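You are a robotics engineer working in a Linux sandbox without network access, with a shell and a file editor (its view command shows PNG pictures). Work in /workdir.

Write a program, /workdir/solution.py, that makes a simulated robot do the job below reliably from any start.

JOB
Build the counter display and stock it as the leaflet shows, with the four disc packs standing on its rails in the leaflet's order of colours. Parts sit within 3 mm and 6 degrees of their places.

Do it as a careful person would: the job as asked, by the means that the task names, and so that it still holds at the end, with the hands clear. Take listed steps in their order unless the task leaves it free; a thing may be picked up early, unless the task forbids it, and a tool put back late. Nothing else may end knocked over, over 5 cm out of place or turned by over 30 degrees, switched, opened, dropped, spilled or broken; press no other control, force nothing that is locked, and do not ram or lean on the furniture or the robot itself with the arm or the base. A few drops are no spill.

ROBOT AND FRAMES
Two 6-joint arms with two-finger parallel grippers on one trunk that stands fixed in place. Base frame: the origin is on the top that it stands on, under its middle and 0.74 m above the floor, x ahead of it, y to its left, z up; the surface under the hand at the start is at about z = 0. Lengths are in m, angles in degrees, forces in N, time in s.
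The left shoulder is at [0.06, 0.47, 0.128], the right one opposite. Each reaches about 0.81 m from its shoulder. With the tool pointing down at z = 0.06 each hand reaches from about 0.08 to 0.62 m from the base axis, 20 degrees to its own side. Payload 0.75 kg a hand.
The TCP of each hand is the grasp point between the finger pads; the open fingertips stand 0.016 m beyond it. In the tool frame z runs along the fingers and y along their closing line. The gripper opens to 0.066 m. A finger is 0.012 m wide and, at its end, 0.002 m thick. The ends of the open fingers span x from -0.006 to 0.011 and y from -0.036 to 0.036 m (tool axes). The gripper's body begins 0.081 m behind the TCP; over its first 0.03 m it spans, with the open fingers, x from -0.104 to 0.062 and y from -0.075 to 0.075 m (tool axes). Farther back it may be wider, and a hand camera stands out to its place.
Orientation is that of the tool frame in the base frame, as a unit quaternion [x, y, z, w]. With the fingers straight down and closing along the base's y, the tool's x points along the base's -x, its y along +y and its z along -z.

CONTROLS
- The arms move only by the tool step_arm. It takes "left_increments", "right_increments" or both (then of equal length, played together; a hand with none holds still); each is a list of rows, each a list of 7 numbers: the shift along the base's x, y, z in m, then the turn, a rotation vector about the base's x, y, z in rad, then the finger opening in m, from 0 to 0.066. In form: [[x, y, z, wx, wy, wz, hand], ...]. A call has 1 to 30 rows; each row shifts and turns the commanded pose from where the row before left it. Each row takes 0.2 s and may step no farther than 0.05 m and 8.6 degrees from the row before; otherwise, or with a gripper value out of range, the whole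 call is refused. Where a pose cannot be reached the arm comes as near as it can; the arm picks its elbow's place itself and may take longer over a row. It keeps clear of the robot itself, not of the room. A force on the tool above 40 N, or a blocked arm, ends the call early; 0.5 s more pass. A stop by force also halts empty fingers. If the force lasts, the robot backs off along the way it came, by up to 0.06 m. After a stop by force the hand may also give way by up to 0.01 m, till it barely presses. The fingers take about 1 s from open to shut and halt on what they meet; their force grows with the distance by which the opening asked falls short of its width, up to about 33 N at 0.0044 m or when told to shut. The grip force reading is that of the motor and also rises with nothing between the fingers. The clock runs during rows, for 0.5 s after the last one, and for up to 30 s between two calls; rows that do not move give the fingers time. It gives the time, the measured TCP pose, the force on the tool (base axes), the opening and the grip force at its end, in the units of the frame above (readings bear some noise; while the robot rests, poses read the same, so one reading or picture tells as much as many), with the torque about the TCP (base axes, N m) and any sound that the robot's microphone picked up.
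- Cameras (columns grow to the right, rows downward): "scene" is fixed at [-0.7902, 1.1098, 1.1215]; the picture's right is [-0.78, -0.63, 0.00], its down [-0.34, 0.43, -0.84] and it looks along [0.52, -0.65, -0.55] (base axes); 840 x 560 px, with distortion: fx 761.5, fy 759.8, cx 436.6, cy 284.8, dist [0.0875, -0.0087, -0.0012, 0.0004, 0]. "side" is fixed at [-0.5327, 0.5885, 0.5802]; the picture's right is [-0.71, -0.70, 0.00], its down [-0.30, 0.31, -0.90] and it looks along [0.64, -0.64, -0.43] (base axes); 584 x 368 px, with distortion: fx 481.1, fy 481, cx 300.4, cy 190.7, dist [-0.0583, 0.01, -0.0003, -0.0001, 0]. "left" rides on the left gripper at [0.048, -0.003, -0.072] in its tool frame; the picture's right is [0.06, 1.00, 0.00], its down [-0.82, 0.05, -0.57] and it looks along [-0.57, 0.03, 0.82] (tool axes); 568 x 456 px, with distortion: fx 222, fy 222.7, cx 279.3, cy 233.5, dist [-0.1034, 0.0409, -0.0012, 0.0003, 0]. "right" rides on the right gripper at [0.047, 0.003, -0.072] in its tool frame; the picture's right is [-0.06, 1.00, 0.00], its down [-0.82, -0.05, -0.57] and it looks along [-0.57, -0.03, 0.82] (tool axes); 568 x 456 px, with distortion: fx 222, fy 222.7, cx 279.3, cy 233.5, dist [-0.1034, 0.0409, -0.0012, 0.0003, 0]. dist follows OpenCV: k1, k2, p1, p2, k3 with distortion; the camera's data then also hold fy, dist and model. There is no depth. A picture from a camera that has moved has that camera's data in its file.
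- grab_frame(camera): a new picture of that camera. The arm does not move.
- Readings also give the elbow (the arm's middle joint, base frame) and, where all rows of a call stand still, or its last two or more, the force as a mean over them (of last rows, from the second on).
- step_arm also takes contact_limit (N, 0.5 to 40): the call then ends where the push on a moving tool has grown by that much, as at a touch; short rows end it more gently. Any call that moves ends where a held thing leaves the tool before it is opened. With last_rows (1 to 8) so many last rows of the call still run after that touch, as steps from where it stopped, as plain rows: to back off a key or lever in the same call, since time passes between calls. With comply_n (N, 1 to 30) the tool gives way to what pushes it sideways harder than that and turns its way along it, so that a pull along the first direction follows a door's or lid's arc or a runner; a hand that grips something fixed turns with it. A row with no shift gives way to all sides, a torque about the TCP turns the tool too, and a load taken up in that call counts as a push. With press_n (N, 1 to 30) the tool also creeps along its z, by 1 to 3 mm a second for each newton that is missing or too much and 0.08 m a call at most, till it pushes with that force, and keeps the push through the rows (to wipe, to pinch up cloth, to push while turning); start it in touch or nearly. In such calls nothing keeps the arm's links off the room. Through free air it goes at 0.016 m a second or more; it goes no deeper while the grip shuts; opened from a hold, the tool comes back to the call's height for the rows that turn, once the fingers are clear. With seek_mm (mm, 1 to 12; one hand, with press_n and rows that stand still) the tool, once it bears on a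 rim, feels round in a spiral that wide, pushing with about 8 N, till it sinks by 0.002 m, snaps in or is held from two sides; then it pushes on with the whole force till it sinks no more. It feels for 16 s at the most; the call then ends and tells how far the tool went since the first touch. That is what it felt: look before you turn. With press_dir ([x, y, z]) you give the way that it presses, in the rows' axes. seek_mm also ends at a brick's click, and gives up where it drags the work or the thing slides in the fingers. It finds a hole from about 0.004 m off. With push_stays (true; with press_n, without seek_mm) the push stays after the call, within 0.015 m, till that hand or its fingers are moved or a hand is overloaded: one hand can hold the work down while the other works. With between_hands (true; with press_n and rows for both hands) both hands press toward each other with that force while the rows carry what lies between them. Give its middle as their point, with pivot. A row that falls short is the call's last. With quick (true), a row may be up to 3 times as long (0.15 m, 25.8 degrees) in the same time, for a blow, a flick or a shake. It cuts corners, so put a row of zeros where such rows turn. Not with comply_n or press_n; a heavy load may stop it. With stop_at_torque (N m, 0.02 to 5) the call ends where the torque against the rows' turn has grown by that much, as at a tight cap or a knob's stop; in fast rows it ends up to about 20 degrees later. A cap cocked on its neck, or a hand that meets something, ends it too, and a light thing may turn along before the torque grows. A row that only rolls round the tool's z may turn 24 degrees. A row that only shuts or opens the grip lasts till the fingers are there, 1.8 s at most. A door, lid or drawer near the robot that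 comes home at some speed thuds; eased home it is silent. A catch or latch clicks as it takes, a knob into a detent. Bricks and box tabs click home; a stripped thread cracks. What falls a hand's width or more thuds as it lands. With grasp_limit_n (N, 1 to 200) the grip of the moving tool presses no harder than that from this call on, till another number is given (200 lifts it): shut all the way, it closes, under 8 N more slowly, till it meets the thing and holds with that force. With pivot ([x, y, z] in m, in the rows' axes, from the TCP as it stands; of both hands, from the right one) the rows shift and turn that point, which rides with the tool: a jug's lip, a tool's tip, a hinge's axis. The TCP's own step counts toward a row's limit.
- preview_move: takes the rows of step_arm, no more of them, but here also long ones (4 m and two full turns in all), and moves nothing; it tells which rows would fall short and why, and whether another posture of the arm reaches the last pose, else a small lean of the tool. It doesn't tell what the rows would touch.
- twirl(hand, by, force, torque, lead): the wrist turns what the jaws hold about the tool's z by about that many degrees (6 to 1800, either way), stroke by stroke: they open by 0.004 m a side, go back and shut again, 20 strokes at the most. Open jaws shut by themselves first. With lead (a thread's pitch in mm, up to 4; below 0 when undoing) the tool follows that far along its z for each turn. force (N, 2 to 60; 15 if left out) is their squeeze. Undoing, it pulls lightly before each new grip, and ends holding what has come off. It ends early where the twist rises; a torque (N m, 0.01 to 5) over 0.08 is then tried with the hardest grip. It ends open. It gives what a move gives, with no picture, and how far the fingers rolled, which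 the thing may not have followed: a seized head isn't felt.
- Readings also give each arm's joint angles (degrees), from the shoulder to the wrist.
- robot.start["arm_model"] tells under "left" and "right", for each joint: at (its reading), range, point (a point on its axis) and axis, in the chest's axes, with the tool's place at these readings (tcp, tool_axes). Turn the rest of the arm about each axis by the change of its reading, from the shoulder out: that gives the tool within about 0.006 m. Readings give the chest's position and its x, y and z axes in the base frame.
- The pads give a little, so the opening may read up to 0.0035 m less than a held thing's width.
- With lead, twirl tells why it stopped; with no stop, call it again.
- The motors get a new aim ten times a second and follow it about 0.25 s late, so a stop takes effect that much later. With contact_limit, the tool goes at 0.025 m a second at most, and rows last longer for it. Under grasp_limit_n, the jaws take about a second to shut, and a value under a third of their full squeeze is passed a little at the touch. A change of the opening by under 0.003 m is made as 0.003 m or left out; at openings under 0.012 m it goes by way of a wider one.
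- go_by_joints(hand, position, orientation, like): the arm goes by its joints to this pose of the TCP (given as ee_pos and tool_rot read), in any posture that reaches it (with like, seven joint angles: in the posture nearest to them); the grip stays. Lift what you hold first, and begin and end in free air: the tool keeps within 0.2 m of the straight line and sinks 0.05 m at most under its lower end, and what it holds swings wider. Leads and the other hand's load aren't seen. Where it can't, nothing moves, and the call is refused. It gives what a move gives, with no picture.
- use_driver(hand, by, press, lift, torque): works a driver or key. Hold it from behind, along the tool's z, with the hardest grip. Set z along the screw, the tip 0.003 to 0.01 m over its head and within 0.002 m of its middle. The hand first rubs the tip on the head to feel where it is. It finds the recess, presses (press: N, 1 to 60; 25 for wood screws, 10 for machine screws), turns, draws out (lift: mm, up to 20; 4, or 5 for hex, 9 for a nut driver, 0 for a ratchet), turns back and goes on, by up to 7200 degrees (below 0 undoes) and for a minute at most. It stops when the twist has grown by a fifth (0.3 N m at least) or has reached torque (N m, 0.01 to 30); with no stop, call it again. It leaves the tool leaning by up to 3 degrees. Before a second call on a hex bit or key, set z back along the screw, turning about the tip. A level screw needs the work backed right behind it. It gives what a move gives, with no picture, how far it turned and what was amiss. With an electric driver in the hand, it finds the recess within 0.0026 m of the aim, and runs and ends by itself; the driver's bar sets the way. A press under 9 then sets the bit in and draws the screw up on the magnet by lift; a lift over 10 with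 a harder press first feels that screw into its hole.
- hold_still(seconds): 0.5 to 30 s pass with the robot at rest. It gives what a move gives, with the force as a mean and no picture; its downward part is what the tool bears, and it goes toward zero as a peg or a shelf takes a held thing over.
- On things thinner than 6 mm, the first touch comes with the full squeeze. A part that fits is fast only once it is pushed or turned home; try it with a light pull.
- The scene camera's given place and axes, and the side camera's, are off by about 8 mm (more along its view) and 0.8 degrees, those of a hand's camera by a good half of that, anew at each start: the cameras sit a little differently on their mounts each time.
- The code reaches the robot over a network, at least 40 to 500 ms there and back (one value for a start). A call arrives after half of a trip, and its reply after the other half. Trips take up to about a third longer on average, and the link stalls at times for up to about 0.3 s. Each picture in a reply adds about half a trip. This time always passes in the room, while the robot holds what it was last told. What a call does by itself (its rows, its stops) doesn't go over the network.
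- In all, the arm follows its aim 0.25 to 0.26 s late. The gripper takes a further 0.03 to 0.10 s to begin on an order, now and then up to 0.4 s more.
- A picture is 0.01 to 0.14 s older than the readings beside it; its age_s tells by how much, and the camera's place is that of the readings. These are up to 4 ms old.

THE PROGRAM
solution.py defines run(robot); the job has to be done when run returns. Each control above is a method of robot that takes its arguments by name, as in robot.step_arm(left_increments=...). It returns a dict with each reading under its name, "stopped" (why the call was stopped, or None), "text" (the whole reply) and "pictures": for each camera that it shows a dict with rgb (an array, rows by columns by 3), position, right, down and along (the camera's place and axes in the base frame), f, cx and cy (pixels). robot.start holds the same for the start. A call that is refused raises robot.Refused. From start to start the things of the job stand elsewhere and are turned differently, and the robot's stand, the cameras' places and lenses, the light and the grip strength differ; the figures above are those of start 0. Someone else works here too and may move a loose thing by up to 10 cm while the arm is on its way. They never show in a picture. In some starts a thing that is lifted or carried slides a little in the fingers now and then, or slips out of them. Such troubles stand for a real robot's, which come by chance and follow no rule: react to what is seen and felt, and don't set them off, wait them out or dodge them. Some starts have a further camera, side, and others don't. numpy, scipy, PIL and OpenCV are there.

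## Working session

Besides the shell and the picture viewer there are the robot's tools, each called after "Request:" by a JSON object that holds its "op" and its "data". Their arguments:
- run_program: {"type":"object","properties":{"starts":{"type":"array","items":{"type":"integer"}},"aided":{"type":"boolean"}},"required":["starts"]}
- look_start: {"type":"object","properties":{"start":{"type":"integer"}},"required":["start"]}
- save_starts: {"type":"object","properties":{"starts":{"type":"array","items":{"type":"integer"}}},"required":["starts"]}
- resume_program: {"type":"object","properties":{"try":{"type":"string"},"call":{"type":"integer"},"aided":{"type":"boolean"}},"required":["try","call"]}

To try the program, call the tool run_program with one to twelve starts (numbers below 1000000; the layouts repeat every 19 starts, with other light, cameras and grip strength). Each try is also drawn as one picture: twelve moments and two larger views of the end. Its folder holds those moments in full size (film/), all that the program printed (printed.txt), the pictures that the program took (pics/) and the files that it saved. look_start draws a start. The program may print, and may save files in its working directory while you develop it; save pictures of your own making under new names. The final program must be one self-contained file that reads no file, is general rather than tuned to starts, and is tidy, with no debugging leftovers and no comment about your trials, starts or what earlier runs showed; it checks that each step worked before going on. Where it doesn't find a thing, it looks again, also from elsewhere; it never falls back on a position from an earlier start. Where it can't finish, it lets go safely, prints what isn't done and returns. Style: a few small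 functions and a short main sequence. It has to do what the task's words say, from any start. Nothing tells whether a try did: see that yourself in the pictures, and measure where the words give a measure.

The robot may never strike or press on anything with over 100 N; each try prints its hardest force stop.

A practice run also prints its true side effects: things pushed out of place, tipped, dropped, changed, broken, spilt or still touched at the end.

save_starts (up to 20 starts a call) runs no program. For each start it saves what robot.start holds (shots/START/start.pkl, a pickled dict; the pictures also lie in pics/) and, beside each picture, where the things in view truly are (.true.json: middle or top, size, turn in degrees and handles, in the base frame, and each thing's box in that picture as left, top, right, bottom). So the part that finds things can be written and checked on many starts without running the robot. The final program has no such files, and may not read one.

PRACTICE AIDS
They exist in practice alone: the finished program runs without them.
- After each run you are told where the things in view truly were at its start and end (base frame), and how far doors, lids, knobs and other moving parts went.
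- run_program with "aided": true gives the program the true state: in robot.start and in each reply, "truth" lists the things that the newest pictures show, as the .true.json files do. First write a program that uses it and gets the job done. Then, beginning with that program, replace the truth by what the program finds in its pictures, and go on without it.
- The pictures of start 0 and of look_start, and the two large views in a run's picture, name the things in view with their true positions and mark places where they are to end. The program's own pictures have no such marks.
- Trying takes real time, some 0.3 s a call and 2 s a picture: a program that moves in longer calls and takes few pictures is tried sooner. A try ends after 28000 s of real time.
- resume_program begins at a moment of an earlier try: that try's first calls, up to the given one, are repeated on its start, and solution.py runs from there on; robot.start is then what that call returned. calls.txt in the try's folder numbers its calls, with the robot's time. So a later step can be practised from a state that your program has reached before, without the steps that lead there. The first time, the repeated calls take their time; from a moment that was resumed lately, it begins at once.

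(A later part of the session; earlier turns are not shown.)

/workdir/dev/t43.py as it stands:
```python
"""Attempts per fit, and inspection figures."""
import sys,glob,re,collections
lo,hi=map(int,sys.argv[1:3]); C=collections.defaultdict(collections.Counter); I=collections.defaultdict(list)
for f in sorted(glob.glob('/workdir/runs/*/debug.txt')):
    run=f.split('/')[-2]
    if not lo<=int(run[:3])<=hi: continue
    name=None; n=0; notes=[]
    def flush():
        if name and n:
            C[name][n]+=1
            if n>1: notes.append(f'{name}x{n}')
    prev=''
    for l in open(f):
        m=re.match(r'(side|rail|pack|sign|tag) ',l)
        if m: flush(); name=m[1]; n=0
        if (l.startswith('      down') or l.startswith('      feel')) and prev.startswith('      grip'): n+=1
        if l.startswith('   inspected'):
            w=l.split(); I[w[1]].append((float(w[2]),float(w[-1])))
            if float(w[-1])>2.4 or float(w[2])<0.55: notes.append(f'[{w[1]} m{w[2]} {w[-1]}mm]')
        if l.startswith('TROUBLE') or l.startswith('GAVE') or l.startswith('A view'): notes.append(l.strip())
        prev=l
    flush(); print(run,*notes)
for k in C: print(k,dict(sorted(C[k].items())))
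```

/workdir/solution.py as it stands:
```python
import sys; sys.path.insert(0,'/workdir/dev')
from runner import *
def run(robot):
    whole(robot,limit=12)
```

Request:
{"op": "run_program", "data": {"starts": [142,143,144,145,146,147,148,149,150,158]}}

```text
start 142: the program ran to its end; ended at 1381 s after 514 calls; force stops 0; side effects: none; picture: runs/046_start142/film.png
truly, at the start (base frame, m): display base middle [0.219, -0.027, 0.011], turned -146.0 degrees; display side middle [0.417, 0.304, 0.069], turned -86.0 degrees; display side middle [0.421, 0.249, 0.069], turned -86.0 degrees; price tag middle [0.42, 0.197, 0.025], turned -86.0 degrees; header sign middle [0.291, 0.272, 0.035], turned -66.0 degrees; beaded rail middle [0.264, -0.301, 0.019], turned -85.0 degrees; beaded rail middle [0.316, -0.297, 0.019], turned -85.0 degrees; disc pack middle [0.536, -0.453, 0.035], turned -123.0 degrees; disc pack middle [0.43, -0.065, 0.035], turned -136.0 degrees; disc pack middle [0.53, -0.378, 0.035], turned -73.0 degrees; disc pack middle [0.145, -0.229, 0.035], turned 8.0 degrees; sign rest middle [0.291, 0.272, 0.008], turned -66.0 degrees; parts rack middle [0.416, 0.249, 0.01], turned -86.0 degrees; rail rest middle [0.289, -0.299, 0.011], turned -85.0 degrees; pack rest middle [0.42, -0.295, 0.007], turned -90.0 degrees; leaflet middle [0.617, 0.02, 0.133], turned -88.0 degrees
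truly, at the end (base frame, m): display base middle [0.221, -0.026, 0.011], turned -147.0 degrees; display side middle [0.144, -0.086, 0.071], turned -147.0 degrees; display side middle [0.306, 0.021, 0.071], turned -147.0 degrees; price tag middle [0.189, 0.024, 0.027], turned -147.0 degrees; header sign middle [0.25, -0.07, 0.13], turned -147.0 degrees; beaded rail middle [0.23, -0.041, 0.042], turned 33.0 degrees; beaded rail middle [0.203, 0.0, 0.042], turned 33.0 degrees; disc pack middle [0.269, 0.014, 0.073], turned 33.0 degrees; disc pack middle [0.234, -0.009, 0.073], turned 33.0 degrees; disc pack middle [0.199, -0.032, 0.073], turned -147.0 degrees; disc pack middle [0.165, -0.054, 0.073], turned 33.0 degrees; rail rest middle [0.287, -0.3, 0.011], turned -85.0 degrees; sign rest middle [0.289, 0.271, 0.008], turned -66.0 degrees; pack rest middle [0.42, -0.295, 0.007], turned -90.0 degrees; parts rack middle [0.415, 0.251, 0.01], turned -86.0 degrees; clamp bar middle [0.265, -0.72, 0.016], turned -90.0 degrees
DONE 216

start 143: the program ran to its end; ended at 1329 s after 461 calls; force stops 0; side effects: none; picture: runs/046_start143/film.png
truly, at the start (base frame, m): display base middle [0.327, 0.02, 0.011], turned -98.0 degrees; display side middle [0.392, 0.348, 0.069], turned -110.0 degrees; display side middle [0.374, 0.297, 0.069], turned -110.0 degrees; price tag middle [0.351, 0.25, 0.025], turned -110.0 degrees; header sign middle [0.191, 0.203, 0.035], turned -84.0 degrees; beaded rail middle [0.223, -0.243, 0.019], turned -95.0 degrees; beaded rail middle [0.275, -0.247, 0.019], turned -95.0 degrees; disc pack middle [0.089, -0.141, 0.035], turned -40.0 degrees; disc pack middle [0.434, -0.179, 0.035], turned -17.0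 degrees; disc pack middle [0.514, -0.241, 0.035], turned -98.0 degrees; disc pack middle [0.142, 0.012, 0.035], turned 74.0 degrees; sign rest middle [0.191, 0.203, 0.008], turned -84.0 degrees; parts rack middle [0.369, 0.298, 0.01], turned -110.0 degrees; leaflet middle [0.569, 0.02, 0.133], turned -90.0 degrees; rail rest middle [0.248, -0.245, 0.011], turned -95.0 degrees; pack rest middle [0.37, -0.245, 0.007], turned -90.0 degrees
truly, at the end (base frame, m): display base middle [0.327, 0.021, 0.011], turned -97.0 degrees; display side middle [0.346, 0.116, 0.071], turned -97.0 degrees; display side middle [0.321, -0.076, 0.071], turned -97.0 degrees; price tag middle [0.267, 0.029, 0.027], turned -97.0 degrees; header sign middle [0.378, 0.014, 0.13], turned 83.0 degrees; beaded rail middle [0.343, 0.019, 0.042], turned -97.0 degrees; beaded rail middle [0.295, 0.025, 0.042], turned 83.0 degrees; disc pack middle [0.327, 0.083, 0.073], turned -97.0 degrees; disc pack middle [0.322, 0.043, 0.073], turned -97.0 degrees; disc pack middle [0.316, 0.001, 0.073], turned 83.0 degrees; disc pack middle [0.311, -0.04, 0.073], turned 83.0 degrees; parts rack middle [0.369, 0.299, 0.01], turned -110.0 degrees; rail rest middle [0.248, -0.245, 0.011], turned -95.0 degrees; sign rest middle [0.19, 0.203, 0.008], turned -84.0 degrees; pack rest middle [0.37, -0.245, 0.007], turned -90.0 degrees; clamp bar middle [0.215, -0.67, 0.016], turned -90.0 degrees
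DONE 187

start 144: the program ran to its end; ended at 1473 s after 501 calls; force stops 0; side effects: none; picture: runs/046_start144/film.png
truly, at the start (base frame, m): display base middle [0.245, 0.012, 0.011], turned 157.0 degrees; display side middle [0.34, 0.317, 0.069], turned -59.0 degrees; display side middle [0.368, 0.27, 0.069], turned -59.0 degrees; price tag middle [0.39, 0.222, 0.025], turned -59.0 degrees; header sign middle [0.211, 0.316, 0.035], turned -99.0 degrees; beaded rail middle [0.215, -0.245, 0.019], turned -90.0 degrees; beaded rail middle [0.267, -0.245, 0.019], turned -90.0 degrees; disc pack middle [0.467, -0.441, 0.035], turned 178.0 degrees; disc pack middle [0.487, -0.27, 0.035], turned 151.0 degrees; disc pack middle [0.318, -0.31, 0.035], turned 14.0 degrees; disc pack middle [0.114, -0.158, 0.035], turned 86.0 degrees; pack rest middle [0.37, -0.245, 0.007], turned -90.0 degrees; rail rest middle [0.24, -0.245, 0.011], turned -90.0 degrees; parts rack middle [0.364, 0.267, 0.01], turned -59.0 degrees; leaflet middle [0.556, 0.002, 0.133], turned -91.0 degrees; sign rest middle [0.211, 0.316, 0.008], turned -99.0 degrees
truly, at the end (base frame, m): display base middle [0.242, 0.014, 0.011], turned 156.0 degrees; display side middle [0.15, 0.047, 0.071], turned 156.0 degrees; display side middle [0.328, -0.032, 0.071], turned 156.0 degrees; price tag middle [0.266, 0.069, 0.027], turned 156.0 degrees; header sign middle [0.221, -0.034, 0.13], turned 156.0 degrees; beaded rail middle [0.235, -0.001, 0.042], turned -24.0 degrees; beaded rail middle [0.255, 0.044, 0.042], turned 156.0 degrees; disc pack middle [0.303, -0.004, 0.073], turned 156.0 degrees; disc pack middle [0.264, 0.013, 0.073], turned -24.0 degrees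; disc pack middle [0.225, 0.03, 0.073], turned 156.0 degrees; disc pack middle [0.188, 0.047, 0.073], turned -24.0 degrees; sign rest middle [0.209, 0.317, 0.008], turned -98.0 degrees; rail rest middle [0.242, -0.245, 0.011], turned -90.0 degrees; parts rack middle [0.361, 0.27, 0.01], turned -59.0 degrees; pack rest middle [0.37, -0.245, 0.007], turned -90.0 degrees; clamp bar middle [0.215, -0.67, 0.016], turned -90.0 degrees
DONE 213

start 145: the program ran to its end; ended at 1401 s after 476 calls; force stops 0; side effects: none; picture: runs/046_start145/film.png
truly, at the start (base frame, m): display base middle [0.252, 0.024, 0.011], turned -3.0 degrees; display side middle [0.411, 0.274, 0.069], turned -93.0 degrees; display side middle [0.408, 0.219, 0.069], turned -93.0 degrees; price tag middle [0.4, 0.168, 0.025], turned -93.0 degrees; header sign middle [0.209, 0.25, 0.035], turned -99.0 degrees; beaded rail middle [0.191, -0.204, 0.019], turned -119.0 degrees; beaded rail middle [0.236, -0.229, 0.019], turned -119.0 degrees; disc pack middle [0.499, -0.412, 0.035], turned -74.0 degrees; disc pack middle [0.504, -0.262, 0.035], turned 174.0 degrees; disc pack middle [0.383, -0.41, 0.035], turned -115.0 degrees; disc pack middle [0.417, -0.17, 0.04], turned -86.0 degrees; pack rest middle [0.42, -0.198, 0.007], turned -86.0 degrees; parts rack middle [0.403, 0.219, 0.01], turned -93.0 degrees; rail rest middle [0.212, -0.216, 0.011], turned -119.0 degrees; sign rest middle [0.209, 0.25, 0.008], turned -99.0 degrees; leaflet middle [0.592, 0.02, 0.133], turned -93.0 degrees
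truly, at the end (base frame, m): display base middle [0.251, 0.023, 0.011], turned -3.0 degrees; display side middle [0.348, 0.026, 0.071], turned -3.0 degrees; display side middle [0.154, 0.036, 0.071], turned -3.0 degrees; price tag middle [0.247, -0.036, 0.027], turned -3.0 degrees; header sign middle [0.253, 0.076, 0.13], turned 177.0 degrees; beaded rail middle [0.252, 0.041, 0.042], turned 177.0 degrees; beaded rail middle [0.249, -0.008, 0.042], turned 177.0 degrees; disc pack middle [0.188, 0.019, 0.073], turned -3.0 degrees; disc pack middle [0.229, 0.017, 0.073], turned 176.0 degrees; disc pack middle [0.271, 0.015, 0.073], turned -3.0 degrees; disc pack middle [0.315, 0.013, 0.073], turned 177.0 degrees; sign rest middle [0.209, 0.25, 0.008], turned -99.0 degrees; rail rest middle [0.214, -0.218, 0.011], turned -119.0 degrees; clamp bar middle [0.265, -0.67, 0.016], turned -90.0 degrees; punch carrier middle [0.16, -0.67, 0.017], turned -90.0 degrees; parts rack middle [0.402, 0.222, 0.01], turned -93.0 degrees
DONE 223

start 146: the program ran to its end; ended at 1376 s after 500 calls; force stops 0; side effects: none; picture: runs/046_start146/film.png
truly, at the start (base frame, m): display base middle [0.363, -0.025, 0.011], turned -91.0 degrees; display side middle [0.419, 0.252, 0.069], turned -94.0 degrees; display side middle [0.415, 0.197, 0.069], turned -94.0 degrees; price tag middle [0.406, 0.146, 0.025], turned -94.0 degrees; header sign middle [0.181, 0.131, 0.035], turned -63.0 degrees; beaded rail middle [0.253, -0.327, 0.019], turned -88.0 degrees; beaded rail middle [0.305, -0.325, 0.019], turned -88.0 degrees; disc pack middle [0.077, -0.088, 0.035], turned -174.0 degrees; disc pack middle [0.493, -0.06, 0.035], turned -171.0 degrees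; disc pack middle [0.527, -0.295, 0.035], turned 35.0 degrees; disc pack middle [0.235, -0.131, 0.035], turned 171.0 degrees; pack rest middle [0.42, -0.295, 0.007], turned -90.0 degrees; rail rest middle [0.279, -0.326, 0.011], turned -88.0 degrees; parts rack middle [0.41, 0.198, 0.01], turned -94.0 degrees; sign rest middle [0.181, 0.131, 0.008], turned -63.0 degrees; leaflet middle [0.624, -0.014, 0.133], turned -91.0 degrees
truly, at the end (base frame, m): display base middle [0.363, -0.025, 0.011], turned -91.0 degrees; display side middle [0.368, -0.122, 0.071], turned -92.0 degrees; display side middle [0.373, 0.072, 0.071], turned -91.0 degrees; price tag middle [0.303, -0.023, 0.027], turned -92.0 degrees; header sign middle [0.416, -0.026, 0.13], turned -92.0 degrees; beaded rail middle [0.38, -0.025, 0.042], turned -92.0 degrees; beaded rail middle [0.331, -0.024, 0.042], turned -92.0 degrees; disc pack middle [0.357, 0.038, 0.073], turned 88.0 degrees; disc pack middle [0.356, -0.004, 0.073], turned -92.0 degrees; disc pack middle [0.355, -0.045, 0.073], turned 88.0 degrees; disc pack middle [0.354, -0.087, 0.073], turned -92.0 degrees; rail rest middle [0.279, -0.326, 0.011], turned -88.0 degrees; pack rest middle [0.42, -0.295, 0.007], turned -90.0 degrees; parts rack middle [0.41, 0.198, 0.01], turned -94.0 degrees; clamp bar middle [0.265, -0.72, 0.016], turned -90.0 degrees; sign rest middle [0.18, 0.13, 0.008], turned -64.0 degrees
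DONE 191

start 147: the program ran to its end; ended at 1465 s after 504 calls; force stops 0; side effects: none; picture: runs/046_start147/film.png
truly, at the start (base frame, m): display base middle [0.338, 0.004, 0.011], turned -11.0 degrees; display side middle [0.392, 0.26, 0.069], turned -97.0 degrees; display side middle [0.385, 0.205, 0.069], turned -97.0 degrees; price tag middle [0.374, 0.154, 0.025], turned -97.0 degrees; header sign middle [0.23, 0.239, 0.035], turned -84.0 degrees; beaded rail middle [0.208, -0.22, 0.019], turned -86.0 degrees; beaded rail middle [0.26, -0.216, 0.019], turned -86.0 degrees; disc pack middle [0.347, -0.475, 0.035], turned 36.0 degrees; disc pack middle [0.361, -0.238, 0.035], turned 175.0 degrees; disc pack middle [0.536, -0.304, 0.035], turned -158.0 degrees; disc pack middle [0.556, -0.454, 0.035], turned -125.0 degrees; parts rack middle [0.38, 0.206, 0.01], turned -97.0 degrees; rail rest middle [0.233, -0.218, 0.011], turned -86.0 degrees; leaflet middle [0.605, 0.019, 0.133], turned -85.0 degrees; pack rest middle [0.413, -0.26, 0.007], turned -92.0 degrees; sign rest middle [0.23, 0.239, 0.008], turned -84.0 degrees
truly, at the end (base frame, m): display base middle [0.2, 0.039, 0.011], turned -28.0 degrees; display side middle [0.289, 0.001, 0.071], turned -28.0 degrees; display side middle [0.117, 0.091, 0.071], turned -28.0 degrees; price tag middle [0.172, -0.014, 0.027], turned -28.0 degrees; header sign middle [0.224, 0.085, 0.13], turned 152.0 degrees; beaded rail middle [0.207, 0.055, 0.042], turned 152.0 degrees; beaded rail middle [0.185, 0.011, 0.042], turned 152.0 degrees; disc pack middle [0.14, 0.062, 0.073], turned -28.0 degrees; disc pack middle [0.177, 0.043, 0.073], turned 152.0 degrees;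 disc pack middle [0.214, 0.023, 0.073], turned -28.0 degrees; disc pack middle [0.251, 0.004, 0.073], turned -28.0 degrees; sign rest middle [0.229, 0.239, 0.008], turned -85.0 degrees; rail rest middle [0.232, -0.218, 0.011], turned -86.0 degrees; pack rest middle [0.413, -0.26, 0.007], turned -92.0 degrees; parts rack middle [0.38, 0.206, 0.01], turned -97.0 degrees; clamp bar middle [0.265, -0.72, 0.016], turned -90.0 degrees
DONE 253

start 148: the program ran to its end; ended at 1533 s after 495 calls; force stops 0; side effects: none; picture: runs/046_start148/film.png
truly, at the start (base frame, m): display base middle [0.375, 0.032, 0.011], turned -92.0 degrees; display side middle [0.408, 0.315, 0.069], turned -101.0 degrees; display side middle [0.397, 0.262, 0.069], turned -101.0 degrees; price tag middle [0.382, 0.212, 0.025], turned -101.0 degrees; header sign middle [0.205, 0.207, 0.035], turned -65.0 degrees; beaded rail middle [0.257, -0.25, 0.019], turned -99.0 degrees; beaded rail middle [0.308, -0.258, 0.019], turned -99.0 degrees; disc pack middle [0.236, -0.034, 0.035], turned 140.0 degrees; disc pack middle [0.536, -0.43, 0.035], turned -70.0 degrees; disc pack middle [0.156, -0.125, 0.035], turned -28.0 degrees; disc pack middle [0.556, -0.159, 0.035], turned 170.0 degrees; rail rest middle [0.282, -0.254, 0.011], turned -99.0 degrees; parts rack middle [0.392, 0.263, 0.01], turned -101.0 degrees; sign rest middle [0.205, 0.207, 0.008], turned -65.0 degrees; pack rest middle [0.42, -0.245, 0.007], turned -90.0 degrees; leaflet middle [0.606, 0.114, 0.133], turned -93.0 degrees
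truly, at the end (base frame, m): display base middle [0.372, 0.038, 0.011], turned -93.0 degrees; display side middle [0.384, 0.134, 0.071], turned -93.0 degrees; display side middle [0.374, -0.06, 0.071], turned -93.0 degrees; price tag middle [0.312, 0.041, 0.027], turned -93.0 degrees; header sign middle [0.424, 0.034, 0.13], turned 87.0 degrees; beaded rail middle [0.388, 0.036, 0.042], turned -93.0 degrees; beaded rail middle [0.34, 0.039, 0.042], turned -93.0 degrees; disc pack middle [0.367, 0.099, 0.073], turned 87.0 degrees; disc pack middle [0.365, 0.058, 0.073], turned 87.0 degrees; disc pack middle [0.363, 0.017, 0.073], turned -93.0 degrees; disc pack middle [0.361, -0.026, 0.073], turned -93.0 degrees; rail rest middle [0.283, -0.254, 0.011], turned -99.0 degrees; sign rest middle [0.207, 0.208, 0.008], turned -65.0 degrees; parts rack middle [0.392, 0.266, 0.01], turned -101.0 degrees; clamp bar middle [0.265, -0.67, 0.016], turned -90.0 degrees; pack rest middle [0.42, -0.245, 0.007], turned -90.0 degrees
DONE 194

start 149: the program ran to its end; ended at 1435 s after 491 calls; force stops 0; side effects: none; picture: runs/046_start149/film.png
truly, at the start (base frame, m): display base middle [0.347, -0.043, 0.011], turned -88.0 degrees; display side middle [0.41, 0.273, 0.069], turned -85.0 degrees; display side middle [0.414, 0.218, 0.069], turned -85.0 degrees; price tag middle [0.414, 0.166, 0.025], turned -85.0 degrees; header sign middle [0.291, 0.262, 0.035], turned -107.0 degrees; beaded rail middle [0.268, -0.31, 0.019], turned -95.0 degrees; beaded rail middle [0.32, -0.314, 0.019], turned -95.0 degrees; disc pack middle [0.468, -0.089, 0.035], turned 26.0 degrees; disc pack middle [0.163, -0.033, 0.035], turned 164.0 degrees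; disc pack middle [0.488, -0.29, 0.035], turned 5.0 degrees; disc pack middle [0.574, -0.36, 0.035], turned 65.0 degrees; parts rack middle [0.409, 0.218, 0.01], turned -85.0 degrees; sign rest middle [0.291, 0.262, 0.008], turned -107.0 degrees; leaflet middle [0.619, -0.03, 0.133], turned -90.0 degrees; rail rest middle [0.293, -0.312, 0.011], turned -95.0 degrees; pack rest middle [0.42, -0.295, 0.007], turned -90.0 degrees
truly, at the end (base frame, m): display base middle [0.346, -0.044, 0.011], turned -88.0 degrees; display side middle [0.351, 0.053, 0.071], turned -88.0 degrees; display side middle [0.357, -0.141, 0.071], turned -88.0 degrees; price tag middle [0.287, -0.046, 0.027], turned -88.0 degrees; header sign middle [0.399, -0.042, 0.13], turned 92.0 degrees; beaded rail middle [0.364, -0.044, 0.042], turned 92.0 degrees; beaded rail middle [0.315, -0.045, 0.042], turned -88.0 degrees; disc pack middle [0.337, 0.018, 0.073], turned 92.0 degrees; disc pack middle [0.338, -0.024, 0.073], turned 92.0 degrees; disc pack middle [0.34, -0.064, 0.073], turned -88.0 degrees; disc pack middle [0.341, -0.107, 0.073], turned 92.0 degrees; rail rest middle [0.294, -0.312, 0.011], turned -95.0 degrees; sign rest middle [0.293, 0.262, 0.008], turned -107.0 degrees; pack rest middle [0.42, -0.295, 0.007], turned -90.0 degrees; parts rack middle [0.41, 0.219, 0.01], turned -85.0 degrees; clamp bar middle [0.265, -0.72, 0.016], turned -90.0 degrees
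DONE 197

start 150: the program ran to its end; ended at 1472 s after 485 calls; force stops 0; side effects: none; picture: runs/046_start150/film.png
truly, at the start (base frame, m): display base middle [0.308, -0.034, 0.011], turned -94.0 degrees; display side middle [0.401, 0.262, 0.069], turned -72.0 degrees; display side middle [0.418, 0.21, 0.069], turned -72.0 degrees; price tag middle [0.43, 0.159, 0.025], turned -72.0 degrees; header sign middle [0.189, 0.226, 0.035], turned -58.0 degrees; beaded rail middle [0.275, -0.307, 0.019], turned -82.0 degrees; beaded rail middle [0.326, -0.3, 0.019], turned -82.0 degrees; disc pack middle [0.098, -0.133, 0.035], turned -136.0 degrees; disc pack middle [0.438, -0.127, 0.035], turned 170.0 degrees; disc pack middle [0.537, -0.365, 0.035], turned 157.0 degrees; disc pack middle [0.055, -0.268, 0.035], turned 13.0 degrees; rail rest middle [0.3, -0.303, 0.011], turned -82.0 degrees; pack rest middle [0.42, -0.295, 0.007], turned -90.0 degrees; parts rack middle [0.413, 0.208, 0.01], turned -72.0 degrees; leaflet middle [0.598, 0.007, 0.133], turned -90.0 degrees; sign rest middle [0.189, 0.226, 0.008], turned -58.0 degrees
truly, at the end (base frame, m): display base middle [0.308, -0.035, 0.011], turned -94.0 degrees; display side middle [0.309, -0.132, 0.071], turned -94.0 degrees; display side middle [0.322, 0.062, 0.071], turned -94.0 degrees; price tag middle [0.248, -0.031, 0.027], turned -94.0 degrees; header sign middle [0.36, -0.038, 0.13], turned 86.0 degrees; beaded rail middle [0.325, -0.035, 0.042], turned -94.0 degrees; beaded rail middle [0.276, -0.032, 0.042], turned 86.0 degrees; disc pack middle [0.304, 0.029, 0.073], turned -94.0 degrees; disc pack middle [0.302, -0.012, 0.073], turned 86.0 degrees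; disc pack middle [0.299, -0.055, 0.073], turned -94.0 degrees; disc pack middle [0.296, -0.095, 0.073], turned 86.0 degrees; rail rest middle [0.297, -0.304, 0.011], turned -82.0 degrees; sign rest middle [0.19, 0.226, 0.008], turned -59.0 degrees; pack rest middle [0.42, -0.295, 0.007], turned -90.0 degrees; parts rack middle [0.412, 0.21, 0.01], turned -72.0 degrees; clamp bar middle [0.265, -0.72, 0.016], turned -90.0 degrees
DONE 210

start 158: the program ran to its end; ended at 1425 s after 513 calls; force stops 0; side effects: none; picture: runs/046_start158/film.png
truly, at the start (base frame, m): display base middle [0.411, -0.016, 0.011], turned 98.0 degrees; display side middle [0.396, 0.262, 0.069], turned -85.0 degrees; display side middle [0.401, 0.207, 0.069], turned -85.0 degrees; price tag middle [0.401, 0.155, 0.025], turned -85.0 degrees; header sign middle [0.262, 0.244, 0.035], turned -97.0 degrees; beaded rail middle [0.279, -0.35, 0.019], turned -80.0 degrees; beaded rail middle [0.33, -0.341, 0.019], turned -80.0 degrees; disc pack middle [0.412, -0.518, 0.035], turned -6.0 degrees; disc pack middle [0.221, -0.147, 0.035], turned 15.0 degrees; disc pack middle [0.539, -0.376, 0.035], turned -21.0 degrees; disc pack middle [0.117, -0.284, 0.035], turned -57.0 degrees; pack rest middle [0.42, -0.295, 0.007], turned -90.0 degrees; parts rack middle [0.396, 0.207, 0.01], turned -85.0 degrees; rail rest middle [0.304, -0.346, 0.011], turned -80.0 degrees; sign rest middle [0.262, 0.244, 0.008], turned -97.0 degrees; leaflet middle [0.621, -0.005, 0.133], turned -88.0 degrees
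truly, at the end (base frame, m): display base middle [0.254, 0.016, 0.011], turned 163.0 degrees; display side middle [0.159, 0.037, 0.071], turned 163.0 degrees; display side middle [0.345, -0.019, 0.071], turned 163.0 degrees; price tag middle [0.271, 0.073, 0.027], turned 163.0 degrees; header sign middle [0.238, -0.034, 0.13], turned -17.0 degrees; beaded rail middle [0.249, 0.0, 0.042], turned -17.0 degrees; beaded rail middle [0.263, 0.047, 0.042], turned 163.0 degrees; disc pack middle [0.315, 0.006, 0.073], turned -17.0 degrees; disc pack middle [0.275, 0.017, 0.073], turned -17.0 degrees; disc pack middle [0.235, 0.029, 0.073], turned -17.0 degrees; disc pack middle [0.196, 0.041, 0.073], turned -17.0 degrees; rail rest middle [0.304, -0.345, 0.011], turned -79.0 degrees; sign rest middle [0.26, 0.244, 0.008], turned -98.0 degrees; pack rest middle [0.42, -0.295, 0.007], turned -90.0 degrees; parts rack middle [0.395, 0.21, 0.01], turned -85.0 degrees; clamp bar middle [0.265, -0.72, 0.016], turned -90.0 degrees
DONE 239
```

```bash
cd /workdir; python dev/t43.py 46 46
```

```text
046_start142
046_start143
046_start144 sidex2
046_start145
046_start146
046_start147
046_start148 packx2
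046_start149 [pack m0.84 2.5mm]
046_start150
046_start158
side {1: 19, 2: 1}
rail {1: 20}
pack {1: 39, 2: 1}
sign {1: 10}
tag {1: 10}
```

```bash
cd /workdir && ls && cmp dev/final_045.py dev/clean.py && cp dev/final_045.py solution.py && python -m py_compile solution.py && wc -l solution.py && sed -n 1,60p solution.py && cat dev/t47.py
```

```text
dev
pics
runs
shots
solution.py
src
start0
v
1805 solution.py
"""Builds the counter display and stocks it with the four disc packs.

The hands' cameras look over the bench. Models of the things are laid on the pictures, first by colour and then by
their edges; the base also serves to calibrate the arms. Each of the leaflet's steps is then planned, carried out while
the other hand's camera watches, and inspected. After any trouble the hands withdraw and look again.

Poses are 4 x 4 matrices in metres. Joint angles are in degrees, and the sizes of shapes in millimetres.
"""
import collections
import contextlib
import functools
import itertools
import math

import cv2
import numpy as np
from numpy.linalg import inv, norm
from scipy.optimize import least_squares
from scipy.spatial import ConvexHull
from scipy.spatial.transform import Rotation

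MM = 0.001
DEG = math.pi / 180
RANDOM = np.random.default_rng(0)


class Trouble(Exception):
    """A step did not work."""


class Missing(Trouble):
    """A thing is not seen where it was."""

    def __init__(self, thing):
        super().__init__(f"the {thing.name} is not where it was")
        self.thing = thing


# ---------------------------------------------------------------- poses

def pose(rotation=np.eye(3), place=(0, 0, 0)):
    T = np.eye(4)
    T[:3, :3], T[:3, 3] = rotation, place
    return T


def shift(x=0, y=0, z=0):
    """A shift in millimetres."""
    return pose(place=np.array([x, y, z]) * MM)


def turn(axis, degrees):
    """A turn about the x, y or z axis."""
    i, j = {"x": (1, 2), "y": (2, 0), "z": (0, 1)}[axis]
    T = np.eye(4)
    T[i, i] = T[j, j] = math.cos(degrees * DEG)
    T[j, i] = math.sin(degrees * DEG)
    T[i, j] = -T[j, i]
    return T

"""End errors from the reported true poses (mm, degrees): base, 2 sides, tag, sign, 2 rails, 4 packs."""
import numpy as np,sys
def check(name,v):
    v=np.array(v,float).reshape(11,4); a=np.radians(v[0,3])
    s=v[1,:2]-v[2,:2]; b=np.arctan2(s[1],s[0]); a=b if np.cos(b-a)>0 else b+np.pi
    R=np.array([[np.cos(a),-np.sin(a)],[np.sin(a),np.cos(a)]])
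    o=np.mean([v[0,:2]+R@[0,2.5],v[1:3,:2].mean(0)-R@[0,5]],0)
    p=np.c_[(v[1:,:2]-o)@R,v[1:,2]]
    G=[[(-97,5,71),(97,5,71)]]*2+[[(0,-61.7,27)],[(0,50,130)]]+[[(0,14,42),(0,-34,42)]]*2+[[(41.5*(i-1.5),-10,73)] for i in range(4)]
    e=[min(np.linalg.norm(q-g) for g in gs) for q,gs in zip(p,G)]
    t=(v[1:,3]-v[0,3]+180)%360-180; t[3:]=(t[3:]+90)%180-90
    print(name,'mm',np.round(e,1),'worst deg',abs(t).max())
for l in open(sys.argv[1]):
    w=l.split(); check(w[0],w[1:])
```

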